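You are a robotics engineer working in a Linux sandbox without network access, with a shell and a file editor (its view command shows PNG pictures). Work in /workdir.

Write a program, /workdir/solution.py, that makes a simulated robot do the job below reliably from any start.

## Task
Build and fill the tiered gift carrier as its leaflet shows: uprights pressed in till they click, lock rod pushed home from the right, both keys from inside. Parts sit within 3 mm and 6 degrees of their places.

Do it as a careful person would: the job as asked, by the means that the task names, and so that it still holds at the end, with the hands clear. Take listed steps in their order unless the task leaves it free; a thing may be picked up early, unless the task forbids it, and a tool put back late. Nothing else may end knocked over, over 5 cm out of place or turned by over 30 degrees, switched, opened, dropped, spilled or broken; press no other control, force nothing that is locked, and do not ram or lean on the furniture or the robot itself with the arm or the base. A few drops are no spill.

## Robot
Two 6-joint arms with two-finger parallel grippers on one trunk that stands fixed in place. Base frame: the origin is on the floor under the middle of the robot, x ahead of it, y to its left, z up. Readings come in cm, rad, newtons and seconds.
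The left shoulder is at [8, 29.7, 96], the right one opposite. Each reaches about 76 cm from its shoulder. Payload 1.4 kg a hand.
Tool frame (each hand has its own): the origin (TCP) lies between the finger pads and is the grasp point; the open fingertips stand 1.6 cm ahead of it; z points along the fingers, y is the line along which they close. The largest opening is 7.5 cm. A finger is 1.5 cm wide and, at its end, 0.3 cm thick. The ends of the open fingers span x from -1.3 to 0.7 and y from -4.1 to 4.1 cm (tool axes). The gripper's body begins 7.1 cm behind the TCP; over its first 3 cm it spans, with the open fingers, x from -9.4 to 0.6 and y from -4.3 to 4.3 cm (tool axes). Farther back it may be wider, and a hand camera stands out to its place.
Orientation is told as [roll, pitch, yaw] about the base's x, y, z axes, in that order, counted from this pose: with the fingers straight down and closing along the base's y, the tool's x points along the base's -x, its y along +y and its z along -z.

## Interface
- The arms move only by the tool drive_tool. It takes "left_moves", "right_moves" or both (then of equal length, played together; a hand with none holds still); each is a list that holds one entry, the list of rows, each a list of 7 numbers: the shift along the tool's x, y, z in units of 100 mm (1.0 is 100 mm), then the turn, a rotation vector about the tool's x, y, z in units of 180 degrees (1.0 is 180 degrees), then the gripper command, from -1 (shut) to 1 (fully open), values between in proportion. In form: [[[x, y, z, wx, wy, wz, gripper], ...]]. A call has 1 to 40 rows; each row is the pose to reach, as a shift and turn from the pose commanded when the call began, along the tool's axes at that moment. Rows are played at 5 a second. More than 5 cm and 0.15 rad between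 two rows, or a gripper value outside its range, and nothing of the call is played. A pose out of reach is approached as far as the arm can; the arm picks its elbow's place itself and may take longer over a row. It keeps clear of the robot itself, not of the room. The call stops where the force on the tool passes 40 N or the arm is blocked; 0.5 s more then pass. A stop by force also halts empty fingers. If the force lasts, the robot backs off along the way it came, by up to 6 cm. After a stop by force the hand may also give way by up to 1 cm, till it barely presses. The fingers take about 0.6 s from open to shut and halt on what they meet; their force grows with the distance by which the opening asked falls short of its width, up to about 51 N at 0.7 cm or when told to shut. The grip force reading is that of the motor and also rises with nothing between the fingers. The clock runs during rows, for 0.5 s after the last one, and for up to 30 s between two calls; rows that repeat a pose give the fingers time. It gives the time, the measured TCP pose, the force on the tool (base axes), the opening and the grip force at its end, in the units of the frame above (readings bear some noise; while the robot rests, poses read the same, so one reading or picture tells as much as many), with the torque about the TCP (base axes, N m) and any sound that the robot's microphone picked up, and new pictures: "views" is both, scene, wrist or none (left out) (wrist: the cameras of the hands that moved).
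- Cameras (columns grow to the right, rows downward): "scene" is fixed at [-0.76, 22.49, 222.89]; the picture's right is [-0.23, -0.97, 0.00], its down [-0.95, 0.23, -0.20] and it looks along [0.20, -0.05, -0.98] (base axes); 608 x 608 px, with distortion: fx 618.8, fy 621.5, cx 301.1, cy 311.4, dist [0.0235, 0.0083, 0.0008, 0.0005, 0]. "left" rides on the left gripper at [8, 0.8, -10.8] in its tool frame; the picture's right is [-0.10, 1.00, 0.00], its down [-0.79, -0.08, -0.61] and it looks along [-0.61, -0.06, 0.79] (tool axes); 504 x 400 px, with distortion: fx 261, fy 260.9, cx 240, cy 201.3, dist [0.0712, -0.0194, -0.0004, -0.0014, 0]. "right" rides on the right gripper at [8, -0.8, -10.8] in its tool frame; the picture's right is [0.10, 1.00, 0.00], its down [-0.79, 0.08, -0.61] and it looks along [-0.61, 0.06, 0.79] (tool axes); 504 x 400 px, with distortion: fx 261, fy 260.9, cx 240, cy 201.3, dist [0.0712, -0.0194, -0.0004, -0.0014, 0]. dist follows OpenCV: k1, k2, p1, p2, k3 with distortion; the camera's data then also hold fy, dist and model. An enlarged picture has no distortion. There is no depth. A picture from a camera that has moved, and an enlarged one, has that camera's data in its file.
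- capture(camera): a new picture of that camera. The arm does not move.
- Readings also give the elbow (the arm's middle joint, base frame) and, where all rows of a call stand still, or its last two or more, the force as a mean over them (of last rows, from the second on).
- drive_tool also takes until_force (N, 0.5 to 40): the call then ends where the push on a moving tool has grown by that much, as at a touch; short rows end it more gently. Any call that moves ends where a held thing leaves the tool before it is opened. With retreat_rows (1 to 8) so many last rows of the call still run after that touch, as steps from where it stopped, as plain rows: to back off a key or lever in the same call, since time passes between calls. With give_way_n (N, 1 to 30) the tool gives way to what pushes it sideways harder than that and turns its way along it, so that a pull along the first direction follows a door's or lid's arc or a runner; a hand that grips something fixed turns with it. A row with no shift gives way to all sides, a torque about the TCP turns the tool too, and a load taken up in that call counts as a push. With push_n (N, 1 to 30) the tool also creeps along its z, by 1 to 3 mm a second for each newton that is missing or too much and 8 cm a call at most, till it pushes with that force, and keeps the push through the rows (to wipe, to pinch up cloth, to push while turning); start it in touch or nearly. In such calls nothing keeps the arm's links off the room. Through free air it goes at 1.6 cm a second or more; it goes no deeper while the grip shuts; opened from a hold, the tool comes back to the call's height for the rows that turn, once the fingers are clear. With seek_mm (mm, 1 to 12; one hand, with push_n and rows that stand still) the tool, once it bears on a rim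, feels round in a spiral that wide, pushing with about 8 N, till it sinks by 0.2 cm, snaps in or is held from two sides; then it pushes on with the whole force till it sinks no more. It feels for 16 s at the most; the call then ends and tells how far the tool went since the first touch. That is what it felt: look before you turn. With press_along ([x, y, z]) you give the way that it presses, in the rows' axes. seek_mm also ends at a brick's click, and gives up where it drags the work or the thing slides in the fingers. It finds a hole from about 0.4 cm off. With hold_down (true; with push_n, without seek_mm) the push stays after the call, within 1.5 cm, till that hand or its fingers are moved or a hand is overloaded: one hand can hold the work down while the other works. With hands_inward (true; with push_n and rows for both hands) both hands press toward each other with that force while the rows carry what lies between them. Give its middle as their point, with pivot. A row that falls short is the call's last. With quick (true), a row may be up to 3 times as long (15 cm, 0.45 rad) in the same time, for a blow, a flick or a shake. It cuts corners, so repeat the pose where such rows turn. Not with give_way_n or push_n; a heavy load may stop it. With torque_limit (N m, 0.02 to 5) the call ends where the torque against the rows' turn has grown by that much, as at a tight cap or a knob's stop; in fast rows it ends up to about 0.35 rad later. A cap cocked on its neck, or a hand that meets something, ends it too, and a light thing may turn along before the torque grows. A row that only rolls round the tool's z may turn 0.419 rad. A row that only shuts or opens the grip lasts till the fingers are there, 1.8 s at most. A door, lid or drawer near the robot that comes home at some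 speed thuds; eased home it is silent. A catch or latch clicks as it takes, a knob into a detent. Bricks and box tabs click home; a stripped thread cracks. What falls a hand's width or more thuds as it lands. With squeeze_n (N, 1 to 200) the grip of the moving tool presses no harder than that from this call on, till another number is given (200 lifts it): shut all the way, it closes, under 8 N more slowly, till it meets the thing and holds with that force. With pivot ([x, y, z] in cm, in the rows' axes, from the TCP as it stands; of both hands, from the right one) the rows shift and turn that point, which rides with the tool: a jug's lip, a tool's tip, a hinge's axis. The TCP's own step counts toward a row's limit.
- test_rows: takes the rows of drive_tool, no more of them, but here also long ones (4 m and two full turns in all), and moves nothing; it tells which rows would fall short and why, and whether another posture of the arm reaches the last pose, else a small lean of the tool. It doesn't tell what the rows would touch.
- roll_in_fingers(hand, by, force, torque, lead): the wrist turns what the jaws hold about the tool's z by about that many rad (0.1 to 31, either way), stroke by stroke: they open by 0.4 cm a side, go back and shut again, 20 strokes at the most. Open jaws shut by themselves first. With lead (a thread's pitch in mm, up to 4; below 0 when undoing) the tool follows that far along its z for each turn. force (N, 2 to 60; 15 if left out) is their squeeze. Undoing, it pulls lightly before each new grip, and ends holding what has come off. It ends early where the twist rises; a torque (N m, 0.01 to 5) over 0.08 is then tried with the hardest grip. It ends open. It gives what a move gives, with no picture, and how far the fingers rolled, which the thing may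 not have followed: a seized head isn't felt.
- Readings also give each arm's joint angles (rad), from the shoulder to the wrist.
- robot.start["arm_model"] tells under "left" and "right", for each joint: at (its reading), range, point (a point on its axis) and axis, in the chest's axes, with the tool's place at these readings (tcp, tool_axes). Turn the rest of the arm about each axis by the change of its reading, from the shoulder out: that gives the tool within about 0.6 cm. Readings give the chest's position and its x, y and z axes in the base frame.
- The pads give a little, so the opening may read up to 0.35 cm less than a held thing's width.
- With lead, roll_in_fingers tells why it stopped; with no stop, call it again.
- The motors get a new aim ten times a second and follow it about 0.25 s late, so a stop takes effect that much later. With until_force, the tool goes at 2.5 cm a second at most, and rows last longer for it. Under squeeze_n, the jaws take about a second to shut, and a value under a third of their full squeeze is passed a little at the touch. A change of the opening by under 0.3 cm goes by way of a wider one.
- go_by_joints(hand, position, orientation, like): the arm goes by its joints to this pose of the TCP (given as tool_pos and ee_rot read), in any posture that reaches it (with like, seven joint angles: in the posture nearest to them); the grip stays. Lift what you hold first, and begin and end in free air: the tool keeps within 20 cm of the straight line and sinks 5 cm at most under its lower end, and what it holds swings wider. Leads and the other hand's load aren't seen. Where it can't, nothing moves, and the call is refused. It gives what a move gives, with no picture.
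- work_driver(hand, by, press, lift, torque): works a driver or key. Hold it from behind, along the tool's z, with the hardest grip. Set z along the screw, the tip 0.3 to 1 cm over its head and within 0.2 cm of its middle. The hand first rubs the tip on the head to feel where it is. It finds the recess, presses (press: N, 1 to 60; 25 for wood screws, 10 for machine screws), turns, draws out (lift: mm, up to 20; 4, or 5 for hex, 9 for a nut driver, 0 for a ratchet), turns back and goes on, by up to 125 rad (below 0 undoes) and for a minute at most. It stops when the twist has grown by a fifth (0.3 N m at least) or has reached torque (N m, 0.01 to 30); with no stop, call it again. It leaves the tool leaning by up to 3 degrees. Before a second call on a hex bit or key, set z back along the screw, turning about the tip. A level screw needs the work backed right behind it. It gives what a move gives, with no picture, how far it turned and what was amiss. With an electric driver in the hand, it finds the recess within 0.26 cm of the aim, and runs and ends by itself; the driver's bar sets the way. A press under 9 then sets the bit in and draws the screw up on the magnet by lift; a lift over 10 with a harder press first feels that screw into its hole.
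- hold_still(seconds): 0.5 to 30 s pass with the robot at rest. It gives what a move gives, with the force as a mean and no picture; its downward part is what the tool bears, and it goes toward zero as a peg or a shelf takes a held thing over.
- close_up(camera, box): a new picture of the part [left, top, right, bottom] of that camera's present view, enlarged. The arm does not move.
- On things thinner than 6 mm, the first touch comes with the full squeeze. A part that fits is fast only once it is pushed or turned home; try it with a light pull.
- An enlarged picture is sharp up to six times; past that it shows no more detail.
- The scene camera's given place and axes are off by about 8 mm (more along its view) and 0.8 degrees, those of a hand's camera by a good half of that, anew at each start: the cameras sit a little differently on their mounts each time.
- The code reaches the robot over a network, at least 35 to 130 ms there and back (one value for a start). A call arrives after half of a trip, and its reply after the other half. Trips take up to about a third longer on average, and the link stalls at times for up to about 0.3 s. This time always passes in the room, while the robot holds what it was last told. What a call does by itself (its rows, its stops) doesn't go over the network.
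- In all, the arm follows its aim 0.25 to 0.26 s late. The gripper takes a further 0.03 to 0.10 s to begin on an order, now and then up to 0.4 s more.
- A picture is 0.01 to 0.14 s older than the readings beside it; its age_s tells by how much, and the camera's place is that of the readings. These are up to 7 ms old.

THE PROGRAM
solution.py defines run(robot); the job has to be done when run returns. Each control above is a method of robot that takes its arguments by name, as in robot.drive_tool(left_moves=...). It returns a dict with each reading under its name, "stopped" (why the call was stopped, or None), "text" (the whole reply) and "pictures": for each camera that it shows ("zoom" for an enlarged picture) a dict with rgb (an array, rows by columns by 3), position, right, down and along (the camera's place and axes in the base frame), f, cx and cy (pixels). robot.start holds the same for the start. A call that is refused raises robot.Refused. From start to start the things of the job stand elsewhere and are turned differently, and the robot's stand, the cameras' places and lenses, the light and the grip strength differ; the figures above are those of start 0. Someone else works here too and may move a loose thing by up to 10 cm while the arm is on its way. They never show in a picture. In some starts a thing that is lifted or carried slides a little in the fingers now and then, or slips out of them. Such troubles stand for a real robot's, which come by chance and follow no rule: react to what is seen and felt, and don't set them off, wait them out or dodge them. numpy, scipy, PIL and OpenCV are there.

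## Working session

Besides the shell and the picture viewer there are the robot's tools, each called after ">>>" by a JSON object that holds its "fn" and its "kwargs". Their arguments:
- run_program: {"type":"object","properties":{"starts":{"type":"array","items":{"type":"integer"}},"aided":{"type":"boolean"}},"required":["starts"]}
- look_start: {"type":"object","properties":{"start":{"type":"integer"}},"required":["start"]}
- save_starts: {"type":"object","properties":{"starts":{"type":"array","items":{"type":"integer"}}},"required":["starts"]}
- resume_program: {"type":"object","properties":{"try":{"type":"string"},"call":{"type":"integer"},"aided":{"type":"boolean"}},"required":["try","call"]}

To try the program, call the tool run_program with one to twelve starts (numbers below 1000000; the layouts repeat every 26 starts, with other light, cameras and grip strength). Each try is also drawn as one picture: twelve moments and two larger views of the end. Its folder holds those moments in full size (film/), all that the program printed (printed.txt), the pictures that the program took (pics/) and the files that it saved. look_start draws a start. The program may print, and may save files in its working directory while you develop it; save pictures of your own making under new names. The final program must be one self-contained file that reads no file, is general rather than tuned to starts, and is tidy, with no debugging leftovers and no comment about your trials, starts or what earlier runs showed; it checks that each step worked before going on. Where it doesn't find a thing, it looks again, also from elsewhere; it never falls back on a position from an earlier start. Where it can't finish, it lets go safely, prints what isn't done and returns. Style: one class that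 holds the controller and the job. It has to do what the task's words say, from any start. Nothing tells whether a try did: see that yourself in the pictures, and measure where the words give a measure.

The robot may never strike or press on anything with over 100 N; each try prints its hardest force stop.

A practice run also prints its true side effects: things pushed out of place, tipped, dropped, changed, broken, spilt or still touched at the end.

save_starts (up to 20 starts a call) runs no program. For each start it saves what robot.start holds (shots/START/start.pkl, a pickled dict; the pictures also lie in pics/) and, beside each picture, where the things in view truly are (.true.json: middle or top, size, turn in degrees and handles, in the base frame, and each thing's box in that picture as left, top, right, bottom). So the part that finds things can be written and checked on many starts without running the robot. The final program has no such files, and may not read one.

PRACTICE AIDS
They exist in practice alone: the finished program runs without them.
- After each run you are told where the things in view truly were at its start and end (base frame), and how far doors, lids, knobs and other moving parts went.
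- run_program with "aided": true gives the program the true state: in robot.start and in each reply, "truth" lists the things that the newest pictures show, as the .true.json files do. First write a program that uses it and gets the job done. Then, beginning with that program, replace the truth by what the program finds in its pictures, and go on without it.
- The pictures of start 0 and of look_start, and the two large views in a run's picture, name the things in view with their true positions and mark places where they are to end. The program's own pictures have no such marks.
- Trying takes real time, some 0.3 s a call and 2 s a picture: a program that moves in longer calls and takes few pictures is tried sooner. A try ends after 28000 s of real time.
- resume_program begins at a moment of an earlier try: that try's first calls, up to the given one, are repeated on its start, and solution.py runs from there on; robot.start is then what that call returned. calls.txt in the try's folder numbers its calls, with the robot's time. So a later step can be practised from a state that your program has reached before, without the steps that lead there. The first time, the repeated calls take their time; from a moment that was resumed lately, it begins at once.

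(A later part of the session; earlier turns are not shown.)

```bash
cd /workdir && cat src/a_math.py src/b_shapes.py src/c_parts.py
```

```text
import math
from contextlib import suppress
from itertools import product
from types import SimpleNamespace as Record

import cv2
import numpy as np
from scipy.spatial import ConvexHull
from scipy.spatial.transform import Rotation

X, Y, Z = np.eye(3)
DEG = math.pi / 180
DOWN = np.diag([-1.0, 1.0, -1.0])


# ---------------------------------------------------------------- poses (4 x 4, cm)

def turn(vector):
    return cv2.Rodrigues(np.asarray(vector, float))[0]


def turn_of(matrix):
    return Rotation.from_matrix(matrix[:3, :3]).as_rotvec()


def pose(position=(0, 0, 0), rotation=None):
    result = np.eye(4)
    result[:3, 3] = position
    if rotation is not None:
        result[:3, :3] = rotation
    return result


def flat(x, y, z, yaw=0.0):
    return pose((x, y, z), turn(Z * yaw))


def yaw_of(frame):
    return math.atan2(frame[1, 0], frame[0, 0])


def inverse(frame):
    return pose(-frame[:3, :3].T @ frame[:3, 3], frame[:3, :3].T)


def apply(frame, points):
    return np.asarray(points, float) @ frame[:3, :3].T + frame[:3, 3]


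def shifted(frame, shift):
    return pose(frame[:3, 3] + shift, frame[:3, :3])


def blend(first, second, share):
    swing = turn(share * turn_of(second[:3, :3] @ first[:3, :3].T))
    return pose(first[:3, 3] + share * (second[:3, 3] - first[:3, 3]), swing @ first[:3, :3])


def apart(first, second):
    """Distance and angle between two poses."""
    return (np.linalg.norm(first[:3, 3] - second[:3, 3]),
            np.linalg.norm(turn_of(first[:3, :3].T @ second[:3, :3])))


def screw(twist):
    """The rigid motion of a twist (velocity at the origin, then turn)."""
    shift, spin = twist[:3], twist[3:]
    once = np.cross(spin, shift)
    return pose(shift + once / 2 + np.cross(spin, once) / 6, turn(spin))


def carried(frame):
    """The matrix that takes twists in a frame's own axes into the outer ones."""
    axes = frame[:3, :3]
    return np.block([[axes, np.cross(frame[:3, 3], axes.T).T], [np.zeros((3, 3)), axes]])


def freedom(frame, shifts, turns):
    """Twists (columns) of one standard deviation along and about the axes of a frame."""
    axes, pivot = frame[:3, :3].T, frame[:3, 3]
    columns = [np.r_[axis * size, 0, 0, 0] for axis, size in zip(axes, np.broadcast_to(shifts, 3)) if size]
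    columns += [np.r_[np.cross(pivot, axis), axis] * size * DEG
                for axis, size in zip(axes, np.broadcast_to(turns, 3)) if size]
    return np.array(columns).T


def unit(vector):
    return np.asarray(vector, float) / np.linalg.norm(vector)


# ---------------------------------------------------------------- shapes: convex solids and the edges that a camera sees

def corners(low, high):
    return np.array([(x, y, z) for x in (low[0], high[0]) for y in (low[1], high[1]) for z in (low[2], high[2])], float)


def planes_of(points):
    """The faces of the convex hull as rows (normal, offset), negative inside."""
    return np.unique(np.round(ConvexHull(points).equations, 5), axis=0)


def box_edges(low, high, leave=()):
    """Edges of a box as (start, end, normal, normal, sharp), without those of the faces to leave."""
    edges = []
    for along in range(3):
        u, v = (along + 1) % 3, (along + 2) % 3
        for side_u in (-1, 1):
            for side_v in (-1, 1):
                first, second = side_u * np.eye(3)[u], side_v * np.eye(3)[v]
                if any(first @ face > 0.5 or second @ face > 0.5 for face in leave):
                    continue
                start = np.where(first + second > 0, high, low).astype(float)
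                end = start.copy()
                end[along] = high[along]
                edges.append((start, end, first, second, True))
    return edges


def outline(points, normal):
    """A closed line on a face."""
    return [(a, b, normal, normal, True) for a, b in zip(points, np.roll(points, -1, axis=0))]


def rectangle(centre, u, v, normal):
    centre = np.asarray(centre, float)
    return outline(np.array([centre - u - v, centre + u - v, centre + u + v, centre - u + v]), normal)


def ring(centre, axis, radius, sides=32):
    u = unit(np.cross(axis, Y if abs(axis[1]) < 0.9 else Z))
    angles = np.arange(sides)[:, None] * 2 * math.pi / sides
    return np.asarray(centre, float) + radius * (np.cos(angles) * u + np.sin(angles) * np.cross(axis, u))


def drum_edges(start, end, radius, rims=True, end_radius=None):
    """Rims of a cylinder or cone, and its side lines, which show only where they bound it."""
    start, end = np.asarray(start, float), np.asarray(end, float)
    axis = unit(end - start)
    rays = ring((0, 0, 0), axis, 1.0)
    rings = start + radius * rays, end + (end_radius or radius) * rays
    sides = rays + np.roll(rays, -1, axis=0)
    sides /= np.linalg.norm(sides, axis=1)[:, None]
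    edges = [(a, b, n, m, False) for a, b, n, m in zip(*rings, sides, np.roll(sides, 1, axis=0))]
    for points, face in zip(rings, (-axis, axis)) if rims else ():
        edges += [(a, b, face, n, True) for a, b, n in zip(points, np.roll(points, -1, axis=0), sides)]
    return edges


def drum(start, end, radius):
    axis = unit(np.subtract(end, start))
    return np.vstack([ring(start, axis, radius, 10), ring(end, axis, radius, 10)])


def skin_of(solid, spacing):
    """Points spread over the surface of a convex solid."""
    points = []
    for a, b, c in solid[ConvexHull(solid).simplices]:
        count = math.ceil(3 * max(np.linalg.norm(side) for side in (a - b, b - c, c - a)) / spacing)
        u, v = (grid.ravel() for grid in np.meshgrid(*[np.linspace(0, 1, count + 1)] * 2))
        points.append((a + u[:, None] * (b - a) + v[:, None] * (c - a))[u + v <= 1.001])
    points = np.vstack(points)
    points = points[np.argsort(-np.linalg.norm(points - solid.mean(0), axis=1))]
    return points[np.unique(np.round(points / spacing), axis=0, return_index=True)[1]]


def gap_to(points, bodies, limit=2.5):
    """For each point, a lower bound of its distance to the bodies (shape, pose), up to the limit."""
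    gaps = np.full(len(points), limit)
    for shape, frame in bodies:
        offsets = points - apply(frame, shape.middle)
        near = np.flatnonzero(np.einsum('ij,ij->i', offsets, offsets) < (shape.radius + limit) ** 2)
        if len(near):
            local = apply(inverse(frame), points[near]).T
            for planes in shape.solids:
                gaps[near] = np.minimum(gaps[near], (planes[:, :3] @ local + planes[:, 3:]).max(0))
    return gaps


def skins(bodies):
    return np.vstack([apply(frame, shape.skin) for shape, frame in bodies] + [np.zeros((0, 3))])


def gap_between(movers, bodies):
    """The clearance between two sets of bodies."""
    points, others = skins(movers), skins(bodies)
    others = others[((others > points.min(0) - 1) & (others < points.max(0) + 1)).all(1)]
    return min(gap_to(points, bodies).min(), gap_to(others, movers).min(initial=9))


def make_shape(solids, edges, spacing=0.35, grain=1.0, clarity=1.0):
    """Solids (corner lists) hide things and are kept clear of; edges are cut into sample points.

    `clarity` is the share of the edges that a picture can be expected to show.
    """
    rows = []
    for start, end, first, second, sharp in edges:
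        length = np.linalg.norm(end - start)
        count = max(1, round(length / spacing + 0.013))
        step = (end - start) / count
        rows += [np.r_[start + step * (k + 0.5), step, first, second, sharp] for k in range(count)]
    rows = np.array(rows).reshape(-1, 13)
    hull = np.vstack(solids)
    middle = (hull.min(0) + hull.max(0)) / 2
    return Record(solids=[planes_of(solid) for solid in solids], pieces=solids, hull=hull, middle=middle,
                  skin=np.vstack([skin_of(solid, grain) for solid in solids]) if grain else hull,
                  radius=np.linalg.norm(hull - middle, axis=1).max(), points=rows[:, :3], steps=rows[:, 3:6],
                  normals=(rows[:, 6:9], rows[:, 9:12]), sharp=rows[:, 12] > 0, clarity=clarity)


# ---------------------------------------------------------------- the parts and the robot's hand (cm)

def frame_solids(bottom, top):
    """The four walls of a tier."""
    return [corners((-8, -6, bottom), (8, -5.55, top)), corners((-8, 5.55, bottom), (8, 6, top)),
            corners((-8, -6, bottom), (-7.55, 6, top)), corners((7.55, -6, bottom), (8, 6, top))]


def base_shape():
    slab = (-10.7, -6.6, 0.27), (10.7, 6.6, 1.8)
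    edges = box_edges(*slab) + box_edges((-8, -6, 1.8), (8, 6, 2.39))
    for level in (1.8, 2.39):
        edges += rectangle((0, 0, level), X * 7.55, Y * 5.55, Z)
    for side in (-1, 1):
        edges += rectangle((side * 8.7, 0, 1.8), X * 0.615, Y * 1.26, Z)
    return make_shape([corners(*slab)] + frame_solids(1.8, 2.39), edges)


def tray_shape(hollows):
    edges = box_edges((-8, -6, 0.62), (8, 6, 4.48)) + hollows
    for level in (1.79, 4.48):
        edges += rectangle((0, 0, level), X * 7.55, Y * 5.55, Z)
    return make_shape([corners((-7.5, -5.5, 0), (7.5, 5.5, 1.79))] + frame_solids(0.62, 4.48), edges)


def round_tray_shape():
    wells = [ring((x, y, 1.79), Z, 2.18) for x in (-3.6, 3.6) for y in (-2.6, 2.6)]
    return tray_shape([edge for well in wells for edge in outline(well, Z)])


def slotted_tray_shape():
    return tray_shape([edge for x in (-4.6, 0, 4.6) for edge in rectangle((x, 0, 1.79), X * 1.575, Y * 4.285, Z)])


def lid_shape():
    plate, knob = ((-8, -6, 0.62), (8, 6, 1.17)), ((-1.39, -1.18, 1.17), (1.39, 1.18, 3.38))
    edges = box_edges(*plate) + box_edges(*knob)
    for inset in (0.885, 1.065):
        edges += rectangle((0, 0, 1.17), X * (8 - inset), Y * (6 - inset), Z)
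    for side in (-1, 1):
        edges += rectangle((side * 1.39, 0, 2.28), Y * 0.5, Z * 0.5, side * X)
    return make_shape([corners(*plate), corners(*knob)], edges)


def upright_shape():
    """The origin is on the lower shoulder; z runs up its length and x through its holes."""
    body = (-0.6, -1.8, 0), (0.6, 1.8, 14.72)
    foot = (-0.6, -1.21, -1.09), (0.6, 1.21, 0)
    head = (-0.6, -0.99, 14.72), (0.6, 0.99, 17.31)
    edges = [edge for box in (body, foot, head) for edge in box_edges(*box, leave=(Z, -Z))]
    edges += rectangle((0, 0, -1.24), X * 0.45, Y * 1.06, -Z) + rectangle((0, 0, 17.56), X * 0.35, Y * 0.74, Z)
    for side in (-1, 1):
        for level, half in ((10.1, 0.425), (16.3, 0.38)):
            edges += rectangle((side * 0.6, 0, level), Y * half, Z * half, side * X)
        for level, inner, face in ((0, 1.21, -Z), (14.72, 0.99, Z)):
            outer = np.array([0.6, side * 1.8, level])
            edges.append((outer, outer - 1.2 * X, face, side * Y, True))
            edges += [(np.array([x, side * inner, level]), np.array([x, side * 1.8, level]), face, X * x / 0.6, True)
                      for x in (-0.6, 0.6)]
    return make_shape([corners(*body), corners(*foot), corners(*head)], edges, 0.25)


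def bar_shape():
    plank = (-10.7, -1.8, 0), (10.7, 1.8, 1.2)
    holes = [edge for x in (-8.7, 8.7) for edge in rectangle((x, 0, 1.2), X * 0.665, Y * 1.05, Z)]
    return make_shape([corners(*plank)], box_edges(*plank) + holes, 0.25)


def key_shape():
    """The origin is under the head's shoulder; the shank points along x."""
    head, shank = ((-1.16, -0.7, 0), (0, 0.7, 1.6)), ((0, -0.3, 0.03), (2.07, 0.3, 0.63))
    return make_shape([corners(*head), corners(*shank)], box_edges(*head) + box_edges(*shank, leave=(-X,)), 0.1, 0.5)


def rod_shape():
    """The origin is on the axis at the head's shoulder; the tip points along -x."""
    neck, tip, head = -18.95 * X, -19.45 * X, (0.15 * X, 1.9 * X)
    edges = drum_edges(0 * X, neck, 0.29, False) + drum_edges(neck, tip, 0.29, False, 0.08) + drum_edges(*head, 0.75)
    return make_shape([drum(0 * X, neck, 0.27), drum(*head, 0.73)], edges, 0.2, clarity=0.75)


def tin_shape():
    edges = drum_edges(0.15 * Z, 2.5 * Z, 2.09)
    edges += [edge for radius in (1.575, 1.695) for edge in outline(ring(2.6 * Z, Z, radius), Z)]
    return make_shape([drum(0 * Z, 2.5 * Z, 2.07)], edges)


def finger_shape():
    brick = (-1.47, -4.17, 0.03), (1.47, 4.17, 2.16)
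    return make_shape([corners(*brick)], box_edges(*brick), 0.2)


def jaw_shape(side):
    """One finger of a gripper in the tool frame, with its pad at y = 0."""
    def placed(points):
        return np.array(points, float) * (1, side, 1)

    back = placed([(0.65, 0.3, 1.57), (0.65, 0.77, -1.07), (0.65, 2.3, -4.76)])
    slope = placed([(0.65, 0, 1.57), (-0.6, 0, 1.57), (-5.16, 0.19, -3.6)])
    tip = placed([(0.65, 0.03, 1.6), (0.65, 0.27, 1.6)])
    edges = [(a, b, X, X, True) for a, b in ((back[0], back[1]), (back[1], back[2]), (tip[0], tip[1]))]
    edges += [(a, b, -side * Y, -side * Y, True) for a, b in zip(slope, slope[1:])]
    point = [(x, y, 1.58) for x in (-0.58, 0.62) for y in (0.02, 0.28)]
    knee = [(x, y, -1.0) for x in (-2.8, 0.62) for y in (0.12, 0.72)]
    root = [(x, y, z) for x, z in ((-6.1, -4.7), (0.62, -4.7)) for y in (0.25, 2.25)]
    solids = [placed(point + knee), placed(knee + root), placed(corners((-9.4, 0.2, -6.2), (0.62, 2.6, -4.75)))]
    return make_shape(solids, edges, 0.12, 0.9)


def palm_shape():
    camera = apply(pose((8.8, 0, -12.55), turn(-Y * 37.6 * DEG)), corners((-1.3, -2.1, -1.3), (1.3, 2.1, 1.3)))
    return make_shape([corners((-9.4, -4.4, -8.8), (0.7, 4.4, -6.1)), corners((-9.3, -2.9, -14.7), (-1.5, 2.9, -8.8)),
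                       corners((-1.5, -0.9, -13.3), (8, 0.9, -12.3)), camera], [], grain=1.6)


def wrist_shape():
    """The origin is where the last two axes meet; z points to the knuckle and x to the motor that stands out ahead."""
    knuckle, motor = drum((0, -3.6, 7.4), (0, 3.6, 7.4), 3.4), drum((3.5, 0, 0), (9.4, 0, 0), 3.3)
    bracket = np.vstack([corners((0, -2.6, 5), (3.5, 2.6, 9.5)), corners((3.5, -2.6, 0), (8.5, 2.6, 3))])
    return make_shape([knuckle, motor, bracket, corners((-3.4, -3.6, -3.6), (3.5, 3.6, 3.6))], [], grain=2.0)


def block(low, high, grain=3.0):
    return make_shape([corners(low, high)], [], grain=grain)


# ---------------------------------------------------------------- the kinds of parts and the ways to hold them

TIP = 1.6  # how far the fingertips stand ahead of the grasp point
EYE = np.array([8, 0, -10.8])  # where a hand's camera sits
TILTS = np.arange(-54, 55, 6) * DEG


def resting(shape, rotation=np.eye(3)):
    """The pose of a shape that lies on the plane z = 0, its footprint centred on the origin."""
    hull = shape.hull @ rotation.T
    return pose(np.r_[-(hull.min(0) + hull.max(0))[:2] / 2, max(0, -hull[:, 2].min())], rotation)


def grips_of(rest, holds, tilts=TILTS, steep=0.0):
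    """Tool poses in the part's frame, for holds (x, y, lowest height, heading of the jaws, width, cost) as it rests.

    `steep` is the cost of tilts at which the hand's camera sees the part only from its end.
    """
    grips = []
    for (x, y, floor, heading, width, cost), side, tilt in product(holds, (0, math.pi), tilts):
        axes = turn(Z * (heading + side - math.pi / 2)) @ turn(-Y * tilt) @ DOWN
        tip = np.r_[(x, y) + 0.4 * axes[:2, 2], floor + 0.65 * abs(math.sin(tilt))]
        cost += 0.5 * (tilt - 15 * DEG) ** 2 + steep * np.clip(tilt / (18 * DEG) - 1.4, 0, 1.2) ** 2
        grips.append(Record(tool=inverse(rest) @ pose(tip - TIP * axes[:, 2], axes), width=width, cost=cost))
    return grips


def leaned(tools, widths, lean):
    """Tool poses (..., 4, 4) tipped so that one jaw is lower, and raised so that it comes no lower than before."""
    axes = np.cross(Z, tools[..., :3, 1])
    swing = Rotation.from_rotvec(lean * axes.reshape(-1, 3)).as_matrix().reshape(*axes.shape, 3)
    pivots = tools[..., :3, 3] + (TIP - 0.5) * tools[..., :3, 2]
    result = tools.copy()
    result[..., :3, :3] = swing @ tools[..., :3, :3]
    result[..., :3, 3] = pivots - (TIP - 0.5) * result[..., :3, 2]
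    result[..., 2, 3] += (widths / 2 + 0.3) * abs(math.sin(lean)) - 0.5 * (1 - math.cos(lean))
    return result


def make_kind(shape, colours, holds, turns=2, axis=Z, rotation=np.eye(3), squeeze=200, tilts=TILTS, steep=0.0, leans=(),
              pushes=(), play=(0.06, 0.5), engaged=0.3, haze=0.0):
    """A kind of part. It looks the same in so many `turns` about its `axis`, and rests on the table in this `rotation`.

    `play` is how far (cm, degrees) it can move in its place, and `engaged` how near to there it may be let go.
    `haze` is the doubt (cm) about its distance from a hand's camera that comes from judging that by its size.
    """
    rest = resting(shape, rotation)
    twins = [pose(rotation=turn(axis * 2 * math.pi * k / turns)) for k in range(turns)]
    grips = [grip for grip in grips_of(rest, holds, tilts, steep)
             if gap_to(apply(grip.tool, [EYE]), [(shape, np.eye(4))], 9)[0] > 3.5]
    return Record(shape=shape, colours=colours, rest=rest, grips=grips, twins=twins, squeeze=squeeze, play=play,
                  even=turns > 1 and abs((rotation @ axis)[2]) > 0.9, pushes=grips_of(rest, pushes), haze=haze,
                  leans=np.r_[0, leans, np.negative(leans)] * DEG, engaged=engaged)


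def all_kinds():
    along, across = 0.0, math.pi / 2
    walls = [(x, -5.775, 2.7, across, 0.45, 0.02 * x * x) for x in (-4, -2, 0, 2, 4)]
    walls += [(7.775, y, 2.7, along, 0.45, 1.0) for y in (-3.9, 3.9)]
    return dict(
        base=make_kind(base_shape(), ['wood'], []),
        round=make_kind(round_tray_shape(), ['red', 'gold'], walls),
        slotted=make_kind(slotted_tray_shape(), ['red', 'gold'], walls),
        lid=make_kind(lid_shape(), ['red', 'gold'], [(0, 0, 1.6, across, 2.36, 0), (0, 0, 1.6, along, 2.78, 0)]),
        bar=make_kind(
            bar_shape(), ['wood'],
            [(x, 0, 0.12, across, 3.6, 0.015 * x * x) for x in (0, 3, 6, 8, 9.5)] + [(10.03, 0, 0.2, along, 1.33, 2.0)],
            leans=(5, 10, 15), play=(0.04, 0.3), engaged=0.8),
        upright=make_kind(
            upright_shape(), ['wood'], [(x, 0, 0.12, across, 3.6, 0.02 * (x + 1.5) ** 2) for x in (-4, -1.5, 1, 3.5)],
            rotation=turn(Y * math.pi / 2), tilts=np.r_[-48:-20:3, 21:49:3] * DEG, play=(0.03, 0.3), engaged=0.9),
        rod=make_kind(
            rod_shape(), ['gold', 'wood'], [(9.75, 0, 0.12, across, 1.45, 0), (7.0, 0, 0.1, across, 0.58, 1.0)],
            turns=24, axis=X, rotation=turn(-Y * 1.35 * DEG), leans=(7, 14, 21, 28), play=(0.08, 0.3), engaged=0.6,
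            pushes=[(11.3, 0, 0.1, heading, 0, 0) for heading in (along, across)], haze=0.15),
        finger=make_kind(
            finger_shape(), None, [(0, y, 1.25, along, 2.97, 0.05 * y * y) for y in (0, 2)],
            squeeze=25, steep=1.5, leans=(7, 12), play=(0.06, 1), engaged=0.4, haze=0.2),
        tin=make_kind(
            tin_shape(), None, [(0, 0, 1.35, along, 4.18, 0), (0, 0, 1.65, along, 4.18, 0.4)],
            turns=24, squeeze=25, steep=1.0, leans=(6, 10), engaged=0.5, haze=0.12),
        key=make_kind(
            key_shape(), ['gold'], [(-1.05, 0, 0.4, across, 1.4, 0), (-1.04, 0, 0.8, along, 1.16, 1.5)],
            turns=1, squeeze=25, play=(0.06, 2), engaged=0.2, haze=0.2,
            pushes=[(-2.3, 0, 0.55, heading * DEG, 0, 0) for heading in range(0, 180, 30)]))
```

```bash
cd /workdir && cat src/d_fit.py src/e_arm.py src/e_find.py
```

```text
# ---------------------------------------------------------------- fitting shapes to pictures

BINS = 8


def camera_frame(picture):
    axes = np.array([picture['right'], picture['down'], picture['along']], float).T
    return pose(picture['position'], Rotation.from_matrix(axes).as_matrix())


def lens_of(picture):
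    return Record(f=picture['f'], centre=np.array([picture['cx'], picture['cy']]),
                  size=np.array(np.shape(picture['rgb'])[1::-1]))


def make_view(picture, frame):
    """A picture with its camera and its colour gradients."""
    rgb = np.asarray(picture['rgb'])
    tone = cv2.GaussianBlur(np.log(rgb.astype(np.float32) + 25), (0, 0), 0.9)
    return Record(rgb=rgb, tone=tone, frame=frame, maps={}, **vars(lens_of(picture)),
                  slopes=[cv2.Sobel(tone, cv2.CV_32F, dx, 1 - dx, scale=1 / 8) for dx in (1, 0)])


def project(view, points):
    local = apply(inverse(view.frame), points)
    return view.f * local[..., :2] / np.maximum(local[..., 2:], 0.5) + view.centre, local[..., 2]


def in_picture(view, points, margin=3):
    pixels, depth = project(view, points)
    return (depth > 3) & (pixels > margin).all(-1) & (pixels < view.size - 1 - margin).all(-1)


def pixel_rates(view, points):
    """How the points' pixels move (n, 2, 6) under a twist."""
    local = apply(inverse(view.frame), points)
    axes = view.frame[:3, :3].T
    shift = view.f / local[:, 2, None, None] * (axes[:2] - (local[:, :2] / local[:, 2:])[..., None] * axes[2])
    return np.concatenate([shift, np.cross(points[:, None], shift)], axis=2)


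def hidden(eye, points, bodies):
    """Which points lie behind one of the bodies (shape, pose), seen from the eye; its own housing aside."""
    result = np.zeros(len(points), bool)
    for shape, frame in bodies:
        back = inverse(frame)
        start = apply(back, eye)
        rays = apply(back, points) - start
        reach = np.clip(rays @ (shape.middle - start) / (rays * rays).sum(1), 0, 1)
        near = np.flatnonzero(np.linalg.norm(start + reach[:, None] * rays - shape.middle, axis=1) < shape.radius)
        for planes in shape.solids if len(near) else ():
            heights = planes[:, :3] @ start + planes[:, 3] + 0.02
            if heights.max() > 2.5:
                rates = rays[near] @ planes[:, :3].T + 1e-9
                cuts = -heights / rates
                enters, leaves = np.where(rates < 0, cuts, 0).max(1), np.where(rates > 0, cuts, 1).min(1)
                result[near] |= np.maximum(enters, 0) < np.minimum(leaves, 1)
    return result


def visible_edges(view, bodies, others, margin=3):
    """Samples of the bodies' edges that the view shows, each weighted by its length in the picture."""
    eye, found = view.frame[:3, 3], [np.zeros((0, 7))]
    for number, (shape, frame) in enumerate(bodies):
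        sight = apply(inverse(frame), eye) - shape.points
        sight /= np.linalg.norm(sight, axis=1)[:, None]
        first, second = ((normal * sight).sum(1) for normal in shape.normals)
        shown = np.where(shape.sharp, np.maximum(first, second) > 0.12, first * second < 0)
        shown &= np.abs((shape.steps * sight).sum(1)) < 0.997 * np.linalg.norm(shape.steps, axis=1)
        found.append(np.c_[apply(frame, shape.points[shown]), shape.steps[shown] @ frame[:3, :3].T,
                           np.full(shown.sum(), number)])
    found = np.vstack(found)
    found = found[in_picture(view, found[:, :3], margin)]
    found = found[~hidden(eye, found[:, :3], list(bodies) + list(others))]
    rates = pixel_rates(view, found[:, :3])
    along = (rates[..., :3] @ found[:, 3:6, None])[..., 0]
    lengths = np.linalg.norm(along, axis=1)
    return Record(points=found[:, :3], pixels=project(view, found[:, :3])[0], rates=rates, owner=found[:, 6].astype(int),
                  normals=along[:, ::-1] * (-1, 1) / lengths[:, None], weight=np.minimum(lengths / 4, 1))


def edge_maps(view, blur):
    """Per direction, how much edge lies within about `blur` pixels of each place."""
    if 'sharp' not in view.maps:
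        gx, gy = view.slopes
        xx, xy, yy = (cv2.GaussianBlur(cv2.transform(a * b, np.ones((1, 3), np.float32)), (0, 0), 0.8)
                      for a, b in ((gx, gx), (gx, gy), (gy, gy)))
        view.maps['sharp'] = []
        for angle in np.arange(BINS) * math.pi / BINS:
            c, s = math.cos(angle), math.sin(angle)
            across = np.sqrt(np.maximum(c * c * xx + 2 * c * s * xy + s * s * yy, 0))
            along = np.sqrt(np.maximum(xx + yy - across * across, 0))
            excess = np.maximum(across - 2 * along, 0) ** 2
            view.maps['sharp'].append(excess / (excess + 0.04 ** 2))
    if blur not in view.maps:
        step = max(1, blur // 2)
        maps = []
        for sharp in view.maps['sharp']:
            small = cv2.resize(sharp, None, fx=1 / step, fy=1 / step, interpolation=cv2.INTER_AREA)
            near, around = (cv2.GaussianBlur(small, (0, 0), size / step) for size in (blur, 2 * blur + 3))
            maps.append(np.pad((near - 0.7 * around) * math.hypot(1, blur / 1.5), 1))
        view.maps[blur] = np.array(maps), step
    return view.maps[blur]


def edge_steps(view, edges, reach):
    """For each sample, the distance along its normal to the likeliest edge, and that edge's strength."""
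    offsets = np.arange(-math.ceil(2 * reach) - 1, math.ceil(2 * reach) + 1.1, 0.5)
    normals, sums = edges.normals[:, None], 0
    for side in (-2, 0, 2):
        spots = edges.pixels[:, None] + offsets[:, None] * normals + side * normals[..., ::-1] * (1, -1)
        sums = sums + sum(cv2.remap(slope, spots.astype(np.float32), None, cv2.INTER_CUBIC) * normals[..., k, None]
                          for k, slope in enumerate(view.slopes))
    strength = np.linalg.norm(sums, axis=2) / 3
    before, here, after = strength[:, :-2], strength[:, 1:-1], strength[:, 2:]
    worth = ((here > before) & (here >= after)) * here / (here + 0.1) * np.exp(-0.5 * (offsets[1:-1] / reach) ** 2)
    rows, best = np.arange(len(worth)), worth.argmax(1)
    before, here, after = before[rows, best], here[rows, best], after[rows, best]
    steps = offsets[1:-1][best] + 0.25 * (after - before) / np.maximum(2 * here - before - after, 1e-9)
    return steps, here ** 2 / (here ** 2 + 0.025 ** 2) * (worth.max(1) > 0)


def search(view, bodies, twists, others):
    """Likely values of the freedoms, best first, from a swarm that settles on ever sharper edge maps."""
    random = np.random.default_rng(0)
    edges = visible_edges(view, bodies, others, -20)
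    keep = np.argsort(random.random(len(edges.owner)) / edges.weight)[:300]
    if len(keep) < 8:
        return []
    rates = edges.rates[keep] @ twists[edges.owner[keep]]
    gains, axes = np.linalg.svd(rates.reshape(2 * len(keep), -1) / math.sqrt(len(keep)), full_matrices=False)[1:]
    count = min(7, (gains > 0.8).sum())
    if not count:
        return []
    gains, axes = gains[:count], axes[:count]
    rates, pixels = (rates @ axes.T).astype(np.float32), edges.pixels[keep].astype(np.float32)
    bins = np.round(np.arctan2(*edges.normals[keep].T[::-1]) / math.pi * BINS).astype(np.int32) % BINS

    def leaders(swarm, blur, number, gap):
        maps, step = edge_maps(view, blur)
        columns, rows = (np.clip((pixels[:, k] + 0.5 + swarm.astype(np.float32) @ rates[:, k].T) / step + 1,
                                 0, maps.shape[2 - k] - 1).astype(np.int32) for k in (0, 1))
        scores = maps.ravel()[(bins * maps.shape[1] + rows) * maps.shape[2] + columns].mean(1)
        order = swarm[np.argsort(0.003 * (swarm ** 2).sum(1) - scores)[:600]]
        free, chosen = np.ones(len(order), bool), []
        while free.any() and len(chosen) < number:
            chosen.append(free.argmax())
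            free &= np.linalg.norm((order - order[chosen[-1]]) * gains, axis=1) > gap
        return order[chosen]

    size = int(np.clip(150 * np.prod(np.maximum(gains / 2, 1)), 300, 1500))
    swarm = random.normal(size=(3 * size, count)) * 1.2
    for blur in [blur for blur in (16, 8, 4, 2) if blur <= max(2, gains[0] / 3)] + [1]:
        for spread in (1.2, 0.6):
            best = leaders(swarm, blur, 40, 0.7 * blur)
            noise = random.normal(size=(size, count)) * np.minimum(spread * blur / gains, 0.6) / math.sqrt(count / 3)
            parents = random.integers(len(best), size=size) * random.integers(1, 3, size) // 2
            swarm = np.vstack([best, best[parents] + noise])
    return list(leaders(swarm, 1, 3, 3.0) @ axes)


def settle(view, posed, twists, others, values, heeded):
    """Draw the bodies' edges onto those of the picture, starting from these values of the freedoms."""
    for reach in (3.0, 2.0, 1.5, 1.5):
        edges = visible_edges(view, posed(values), others)
        if len(edges.owner) < 8:
            return None
        rows = (edges.normals[:, None] @ edges.rates @ twists[edges.owner])[:, 0]
        steps, trust = edge_steps(view, edges, reach)
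        amounts = np.bincount(edges.owner, edges.weight, len(twists))
        share = trust * edges.weight * (heeded / (1 + amounts / 60))[edges.owner]
        change = np.zeros(len(values))
        for _ in range(4):
            weights = share / (1 + ((steps - rows @ change) / (0.6 * reach)) ** 2) ** 2
            information = rows.T @ (rows * weights[:, None]) + np.eye(len(values))
            change = np.linalg.solve(information, rows.T @ (weights * steps) - values)
        values = values + change
    support = np.bincount(edges.owner, edges.weight * trust * (np.abs(steps - rows @ change) < 1.5), len(twists))
    return Record(values=values, spread=np.linalg.inv(information), amounts=amounts,
                  matches=support / np.maximum(amounts, 5),
                  merit=support.sum() / (amounts.sum() + 10) - 0.003 * values @ values / len(twists))


def fit(view, posed, twists, others=(), least=0.0):
    """The values of the freedoms (each of unit variance) that lay the bodies' edges best on the view; or None.

    posed(values) gives the bodies (shape, pose), and twists (body, 6, freedom) how they move with the values.
    Bodies that match less than `least` have no say.
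    """
    rest = np.zeros(twists.shape[2])
    results = [settle(view, posed, twists, others, values, 1.0) for values in search(view, posed(rest), twists, others) + [rest]]
    best = max((result for result in results if result), key=lambda result: result.merit, default=None)
    if best and best.matches.min() < least:
        return settle(view, posed, twists, others, best.values, best.matches >= least)
    return best


def fit_alone(view, shape, frame, twists, others=()):
    """The pose of one body that fits the view best, and how well it does."""
    result = fit(view, lambda values: [(shape, screw(twists @ values) @ frame)], twists[None], others)
    if result is None:
        return frame, 0.0
    return screw(twists @ result.values) @ frame, result.matches[0]


# ---------------------------------------------------------------- the arm's geometry

JOINTS = [0, 1, 3, 4, 5, 6]
STIFFNESS = np.array([80, 80, 80, 11, 11, 11]) * 100.0
SQUARE = np.array([0, 0, 1, 1, 1, 0]) * math.pi / 2
INWARD = 1.22  # how far a shoulder may swing inward before the elbow meets the trunk


def chain(arm, angles):
    """The tool's pose, the joints' axes and points on them."""
    motion, axes, points = np.eye(4), [], []
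    for axis, point, change in zip(arm.axes, arm.points, angles - arm.at):
        axes.append(motion[:3, :3] @ axis)
        points.append(apply(motion, point))
        swing = turn(axis * change)
        motion = motion @ pose(point - swing @ point, swing)
    return motion @ arm.tool, np.array(axes), np.array(points)


def make_arm(model, chest):
    """The arm's model, restated for the square posture: upper arm up, forearm ahead, fingers down."""
    arm = Record(at=np.array(model['at'])[JOINTS], axes=np.array([unit(model['axis'][k]) for k in JOINTS]),
                 points=apply(chest, np.array(model['point'])[JOINTS]),
                 tool=chest @ pose(model['tcp'], Rotation.from_matrix(np.array(model['tool_axes']).T).as_matrix()))
    tool, axes, points = chain(arm, SQUARE)
    wrist = np.array([points[5, 0], points[5, 1], points[4, 2]])
    limits = np.array(model['range'])[JOINTS]
    limits[0, 1] = min(limits[0, 1], INWARD)
    return Record(at=SQUARE, axes=axes, points=points, tool=tool, wrist=wrist, range=limits,
                  wrist_in_tool=apply(inverse(tool), wrist))


def joint_angles(arm, tools):
    """The joint angles for tool poses (..., 4, 4), elbow up; not a number where a pose is too far."""
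    foot, shoulder, elbow, knuckle = arm.points[:4]
    wrist = tools[..., :3, :3] @ arm.wrist_in_tool + tools[..., :3, 3] - foot
    heading = np.arctan2(wrist[..., 1], wrist[..., 0])
    rows = tools[..., :3, :3] @ DOWN
    cos, sin = np.cos(heading)[..., None], np.sin(heading)[..., None]
    out, across = cos * rows[..., 0, :] + sin * rows[..., 1, :], cos * rows[..., 1, :] - sin * rows[..., 0, :]
    pitch, roll = np.arctan2(out[..., 2], rows[..., 2, 2]), -np.arcsin(np.clip(across[..., 2], -1, 1))
    spin = np.arctan2(across[..., 0], across[..., 1])
    drop = knuckle[2] - arm.wrist[2]
    ahead = np.hypot(wrist[..., 0], wrist[..., 1]) + drop * np.sin(pitch) - (shoulder[0] - foot[0])
    above = wrist[..., 2] + drop * np.cos(pitch) - (shoulder[2] - foot[2])
    upper, fore = np.linalg.norm(elbow - shoulder), np.linalg.norm(knuckle - elbow)
    cosine = (ahead ** 2 + above ** 2 - upper ** 2 - fore ** 2) / (2 * upper * fore)
    bend = np.arccos(np.where(np.abs(cosine) < 1, cosine, np.nan))
    lean = np.arctan2(ahead, above) - np.arctan2(fore * np.sin(bend), upper + fore * cosine)
    bend = bend - math.atan2(knuckle[0] - elbow[0], knuckle[2] - elbow[2])
    signs = np.sign(arm.axes[range(6), (2, 1, 1, 1, 0, 2)])
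    return SQUARE + signs * np.stack([heading, lean, bend, pitch - lean - bend, roll, spin], axis=-1)


def joint_room(arm, tools):
    """How far the postures for the tool poses are from a joint limit, a stretched elbow or a locked wrist."""
    angles = joint_angles(arm, tools)
    room = np.minimum(angles - arm.range[:, 0], arm.range[:, 1] - angles).min(-1)
    room = np.minimum(room, np.minimum((angles[..., 2] - 0.4) / 2, 1.25 - np.abs(angles[..., 4] - SQUARE[4])))
    return np.nan_to_num(room, nan=-1.0)


def cramp(room):
    """What it costs to work with so little room in the joints."""
    return 0.06 / np.maximum(room - 0.04, 0.01)


def error_twists(arm, angles):
    """How the true tool differs from its reading (6, 24), for errors of one standard deviation each.

    They are: the joints' zero points, their sag under weight, the arm's mounting, and what remains at the tool.
    """
    tool, axes, points = chain(arm, angles)
    joints = np.c_[np.cross(points, axes), axes].T * DEG
    levers = (np.cross(apply(tool, (-4, 0, -9)) - points, -Z) * axes).sum(1)
    return np.c_[joints * (1.0, 1.0, 1.0, 1.8, 1.8, 2.2), joints * levers * (0, 0.015, 0.02, 0.06, 0.06, 0.06),
                 freedom(pose(arm.points[0]), 0.12, 0.12), freedom(tool, 0.09, 0.18)]


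def bends(arm, angles, point, force):
    """How far the joints' commands must lead them to press with a force (N) at a point."""
    _, axes, points = chain(arm, angles)
    return (np.cross(point - points, force) * axes).sum(1) / STIFFNESS


def tool_reading(reply, name):
    rotation = Rotation.from_euler('xyz', reply[name + '_ee_rot']).as_matrix() @ DOWN
    return pose(reply[name + '_tool_pos'], rotation), np.array(reply[name + '_joint angles'])[JOINTS]


# ---------------------------------------------------------------- finding things by their colour and outline

COLOURS = dict(table=(0, 0, 0), shadow=(0, 0, -0.6), black=(0, 0, -1.5), white=(0.08, -0.08, 0.43),
               wood=(0.31, -0.12, -0.7), red=(0.9, -0.13, -0.63), gold=(0.23, -0.65, -0.2), orange=(0.38, -1.2, -0.2),
               blue=(-0.23, 0.25, -0.35), green=(-0.28, -0.39, -0.3))
CELL = 0.3
GRID = np.stack(np.meshgrid(np.arange(12, 80, CELL), np.arange(-75, 75, CELL)), axis=-1)


def from_above(view, image, height):
    """An image of the view, laid out over the level plane at that height; and which cells it covers."""
    points = np.dstack([GRID, np.full(GRID.shape[:2], height)])
    pixels = project(view, points)[0].astype(np.float32)
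    return cv2.remap(image, pixels, None, cv2.INTER_LINEAR), in_picture(view, points)


def colour_map(view, height):
    """For each pixel the number of the nearest colour, taken relative to the colour of the table."""
    tone = np.log(cv2.GaussianBlur(view.rgb, (0, 0), 0.7).astype(np.float32) + 8)
    colour = np.dstack([tone[..., 0] - tone[..., 1], tone[..., 2] - tone[..., 1], tone.mean(2)])
    plan, covered = from_above(view, colour, height)
    grey = plan[covered & (GRID[..., 0] > 25) & (GRID[..., 0] < 62)]
    grey = grey[(np.abs(grey[:, :2]).max(1) < 0.25) & (grey[:, 2] > 4.0)]
    colour -= np.median(grey, axis=0) if len(grey) > 100 else (-0.04, -0.02, 4.9)
    return np.argmin([(((colour - np.float32(entry)) * np.float32((1, 1, 0.4))) ** 2).sum(2)
                      for entry in COLOURS.values()], axis=0)


def without(view, colours, bodies):
    """The colour map with these bodies painted over in the table's colour."""
    colours = colours.astype(np.uint8)
    for shape, frame in bodies:
        pixels, depth = project(view, apply(frame, shape.hull))
        if depth.min() > 3:
            cv2.fillConvexPoly(colours, cv2.convexHull(pixels.round().astype(np.int32)), 0)
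    return colours


def stencils(shape, frame, sight):
    """Filters that take the mean over the shape's outline, as seen along the sight line, and over a band around it."""
    size, fine = 2 * math.ceil((shape.radius + 4) / CELL) + 1, CELL / 3
    inside = np.zeros((3 * size, 3 * size), np.uint8)
    for piece in shape.pieces:
        points = apply(frame, piece)
        cells = (points[:, :2] - points[:, 2:] * sight[:2] / sight[2]) / fine + 3 * size // 2
        cv2.fillConvexPoly(inside, cv2.convexHull(cells.round().astype(np.int32)), 1)
    away = cv2.distanceTransform(1 - inside, cv2.DIST_L2, 3) * fine
    return [cv2.resize(np.float32(9 * area / area.sum()), (size, size), interpolation=cv2.INTER_AREA)
            for area in (inside, (away > 0.5) & (away < 1.7))]


def sightings(view, colours, kind, rest, names, height, others):
    """Where the view shows a part of this kind, in these colours, resting so at this height: (quality, pose)."""
    extent = np.ptp(apply(rest, kind.shape.hull), axis=0)
    wanted = np.isin(colours, [list(COLOURS).index(name) for name in names])
    layers, covered = from_above(view, np.float32(np.dstack([wanted, colours > 1])), height + extent[2] / 2)
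    if layers[..., 0].sum() * CELL ** 2 < 0.08 * extent[0] * extent[1]:
        return []
    left, top, width, depth = cv2.boundingRect((layers[..., 0] > 0.3).astype(np.uint8))
    window = np.s_[max(top - 9, 0):top + depth + 9, max(left - 9, 0):left + width + 9]
    sight = np.r_[GRID[layers[..., 0] > 0.3].mean(0), height] - view.frame[:3, 3]
    yaws = np.arange(0, math.pi if kind.even else 2 * math.pi, np.clip(0.6 * extent[:2].min() / extent.max(), 0.05, 0.25))
    scores = []
    for yaw in yaws:
        inside, around = stencils(kind.shape, flat(0, 0, -extent[2] / 2, yaw) @ rest, sight)
        scores.append(cv2.filter2D(layers[window][..., 0], -1, inside) - 1.5 * cv2.filter2D(layers[window][..., 1], -1, around))
    best, headings, found = np.max(scores, axis=0) * covered[window], yaws[np.argmax(scores, axis=0)], []
    while best.max() > 0.25 and len(found) < 4:
        cell = np.unravel_index(best.argmax(), best.shape)
        spot, tries = GRID[window][cell], []
        for swing in ([0] if kind.even else [0, math.pi]) + ([-0.4, 0.4] if extent.max() < 4 else []):
            frame = flat(*spot, height, headings[cell] + swing)
            twists = freedom(frame, (0.5, 0.5, 0.2), (0.3, 0.3, 5 if extent.max() > 6 else 10))
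            tries.append(fit_alone(view, kind.shape, frame @ rest, twists, others))
        frame, match = max(tries, key=lambda entry: entry[1])
        shown = in_picture(view, apply(frame, kind.shape.hull)).mean()
        found.append((match * (0.5 + 0.5 * shown) * min(1, 0.6 + 0.6 * best[cell]), frame))
        best[np.linalg.norm(GRID[window] - spot, axis=2) < max(2.5, 0.45 * extent[:2].max())] = 0
    return found
```

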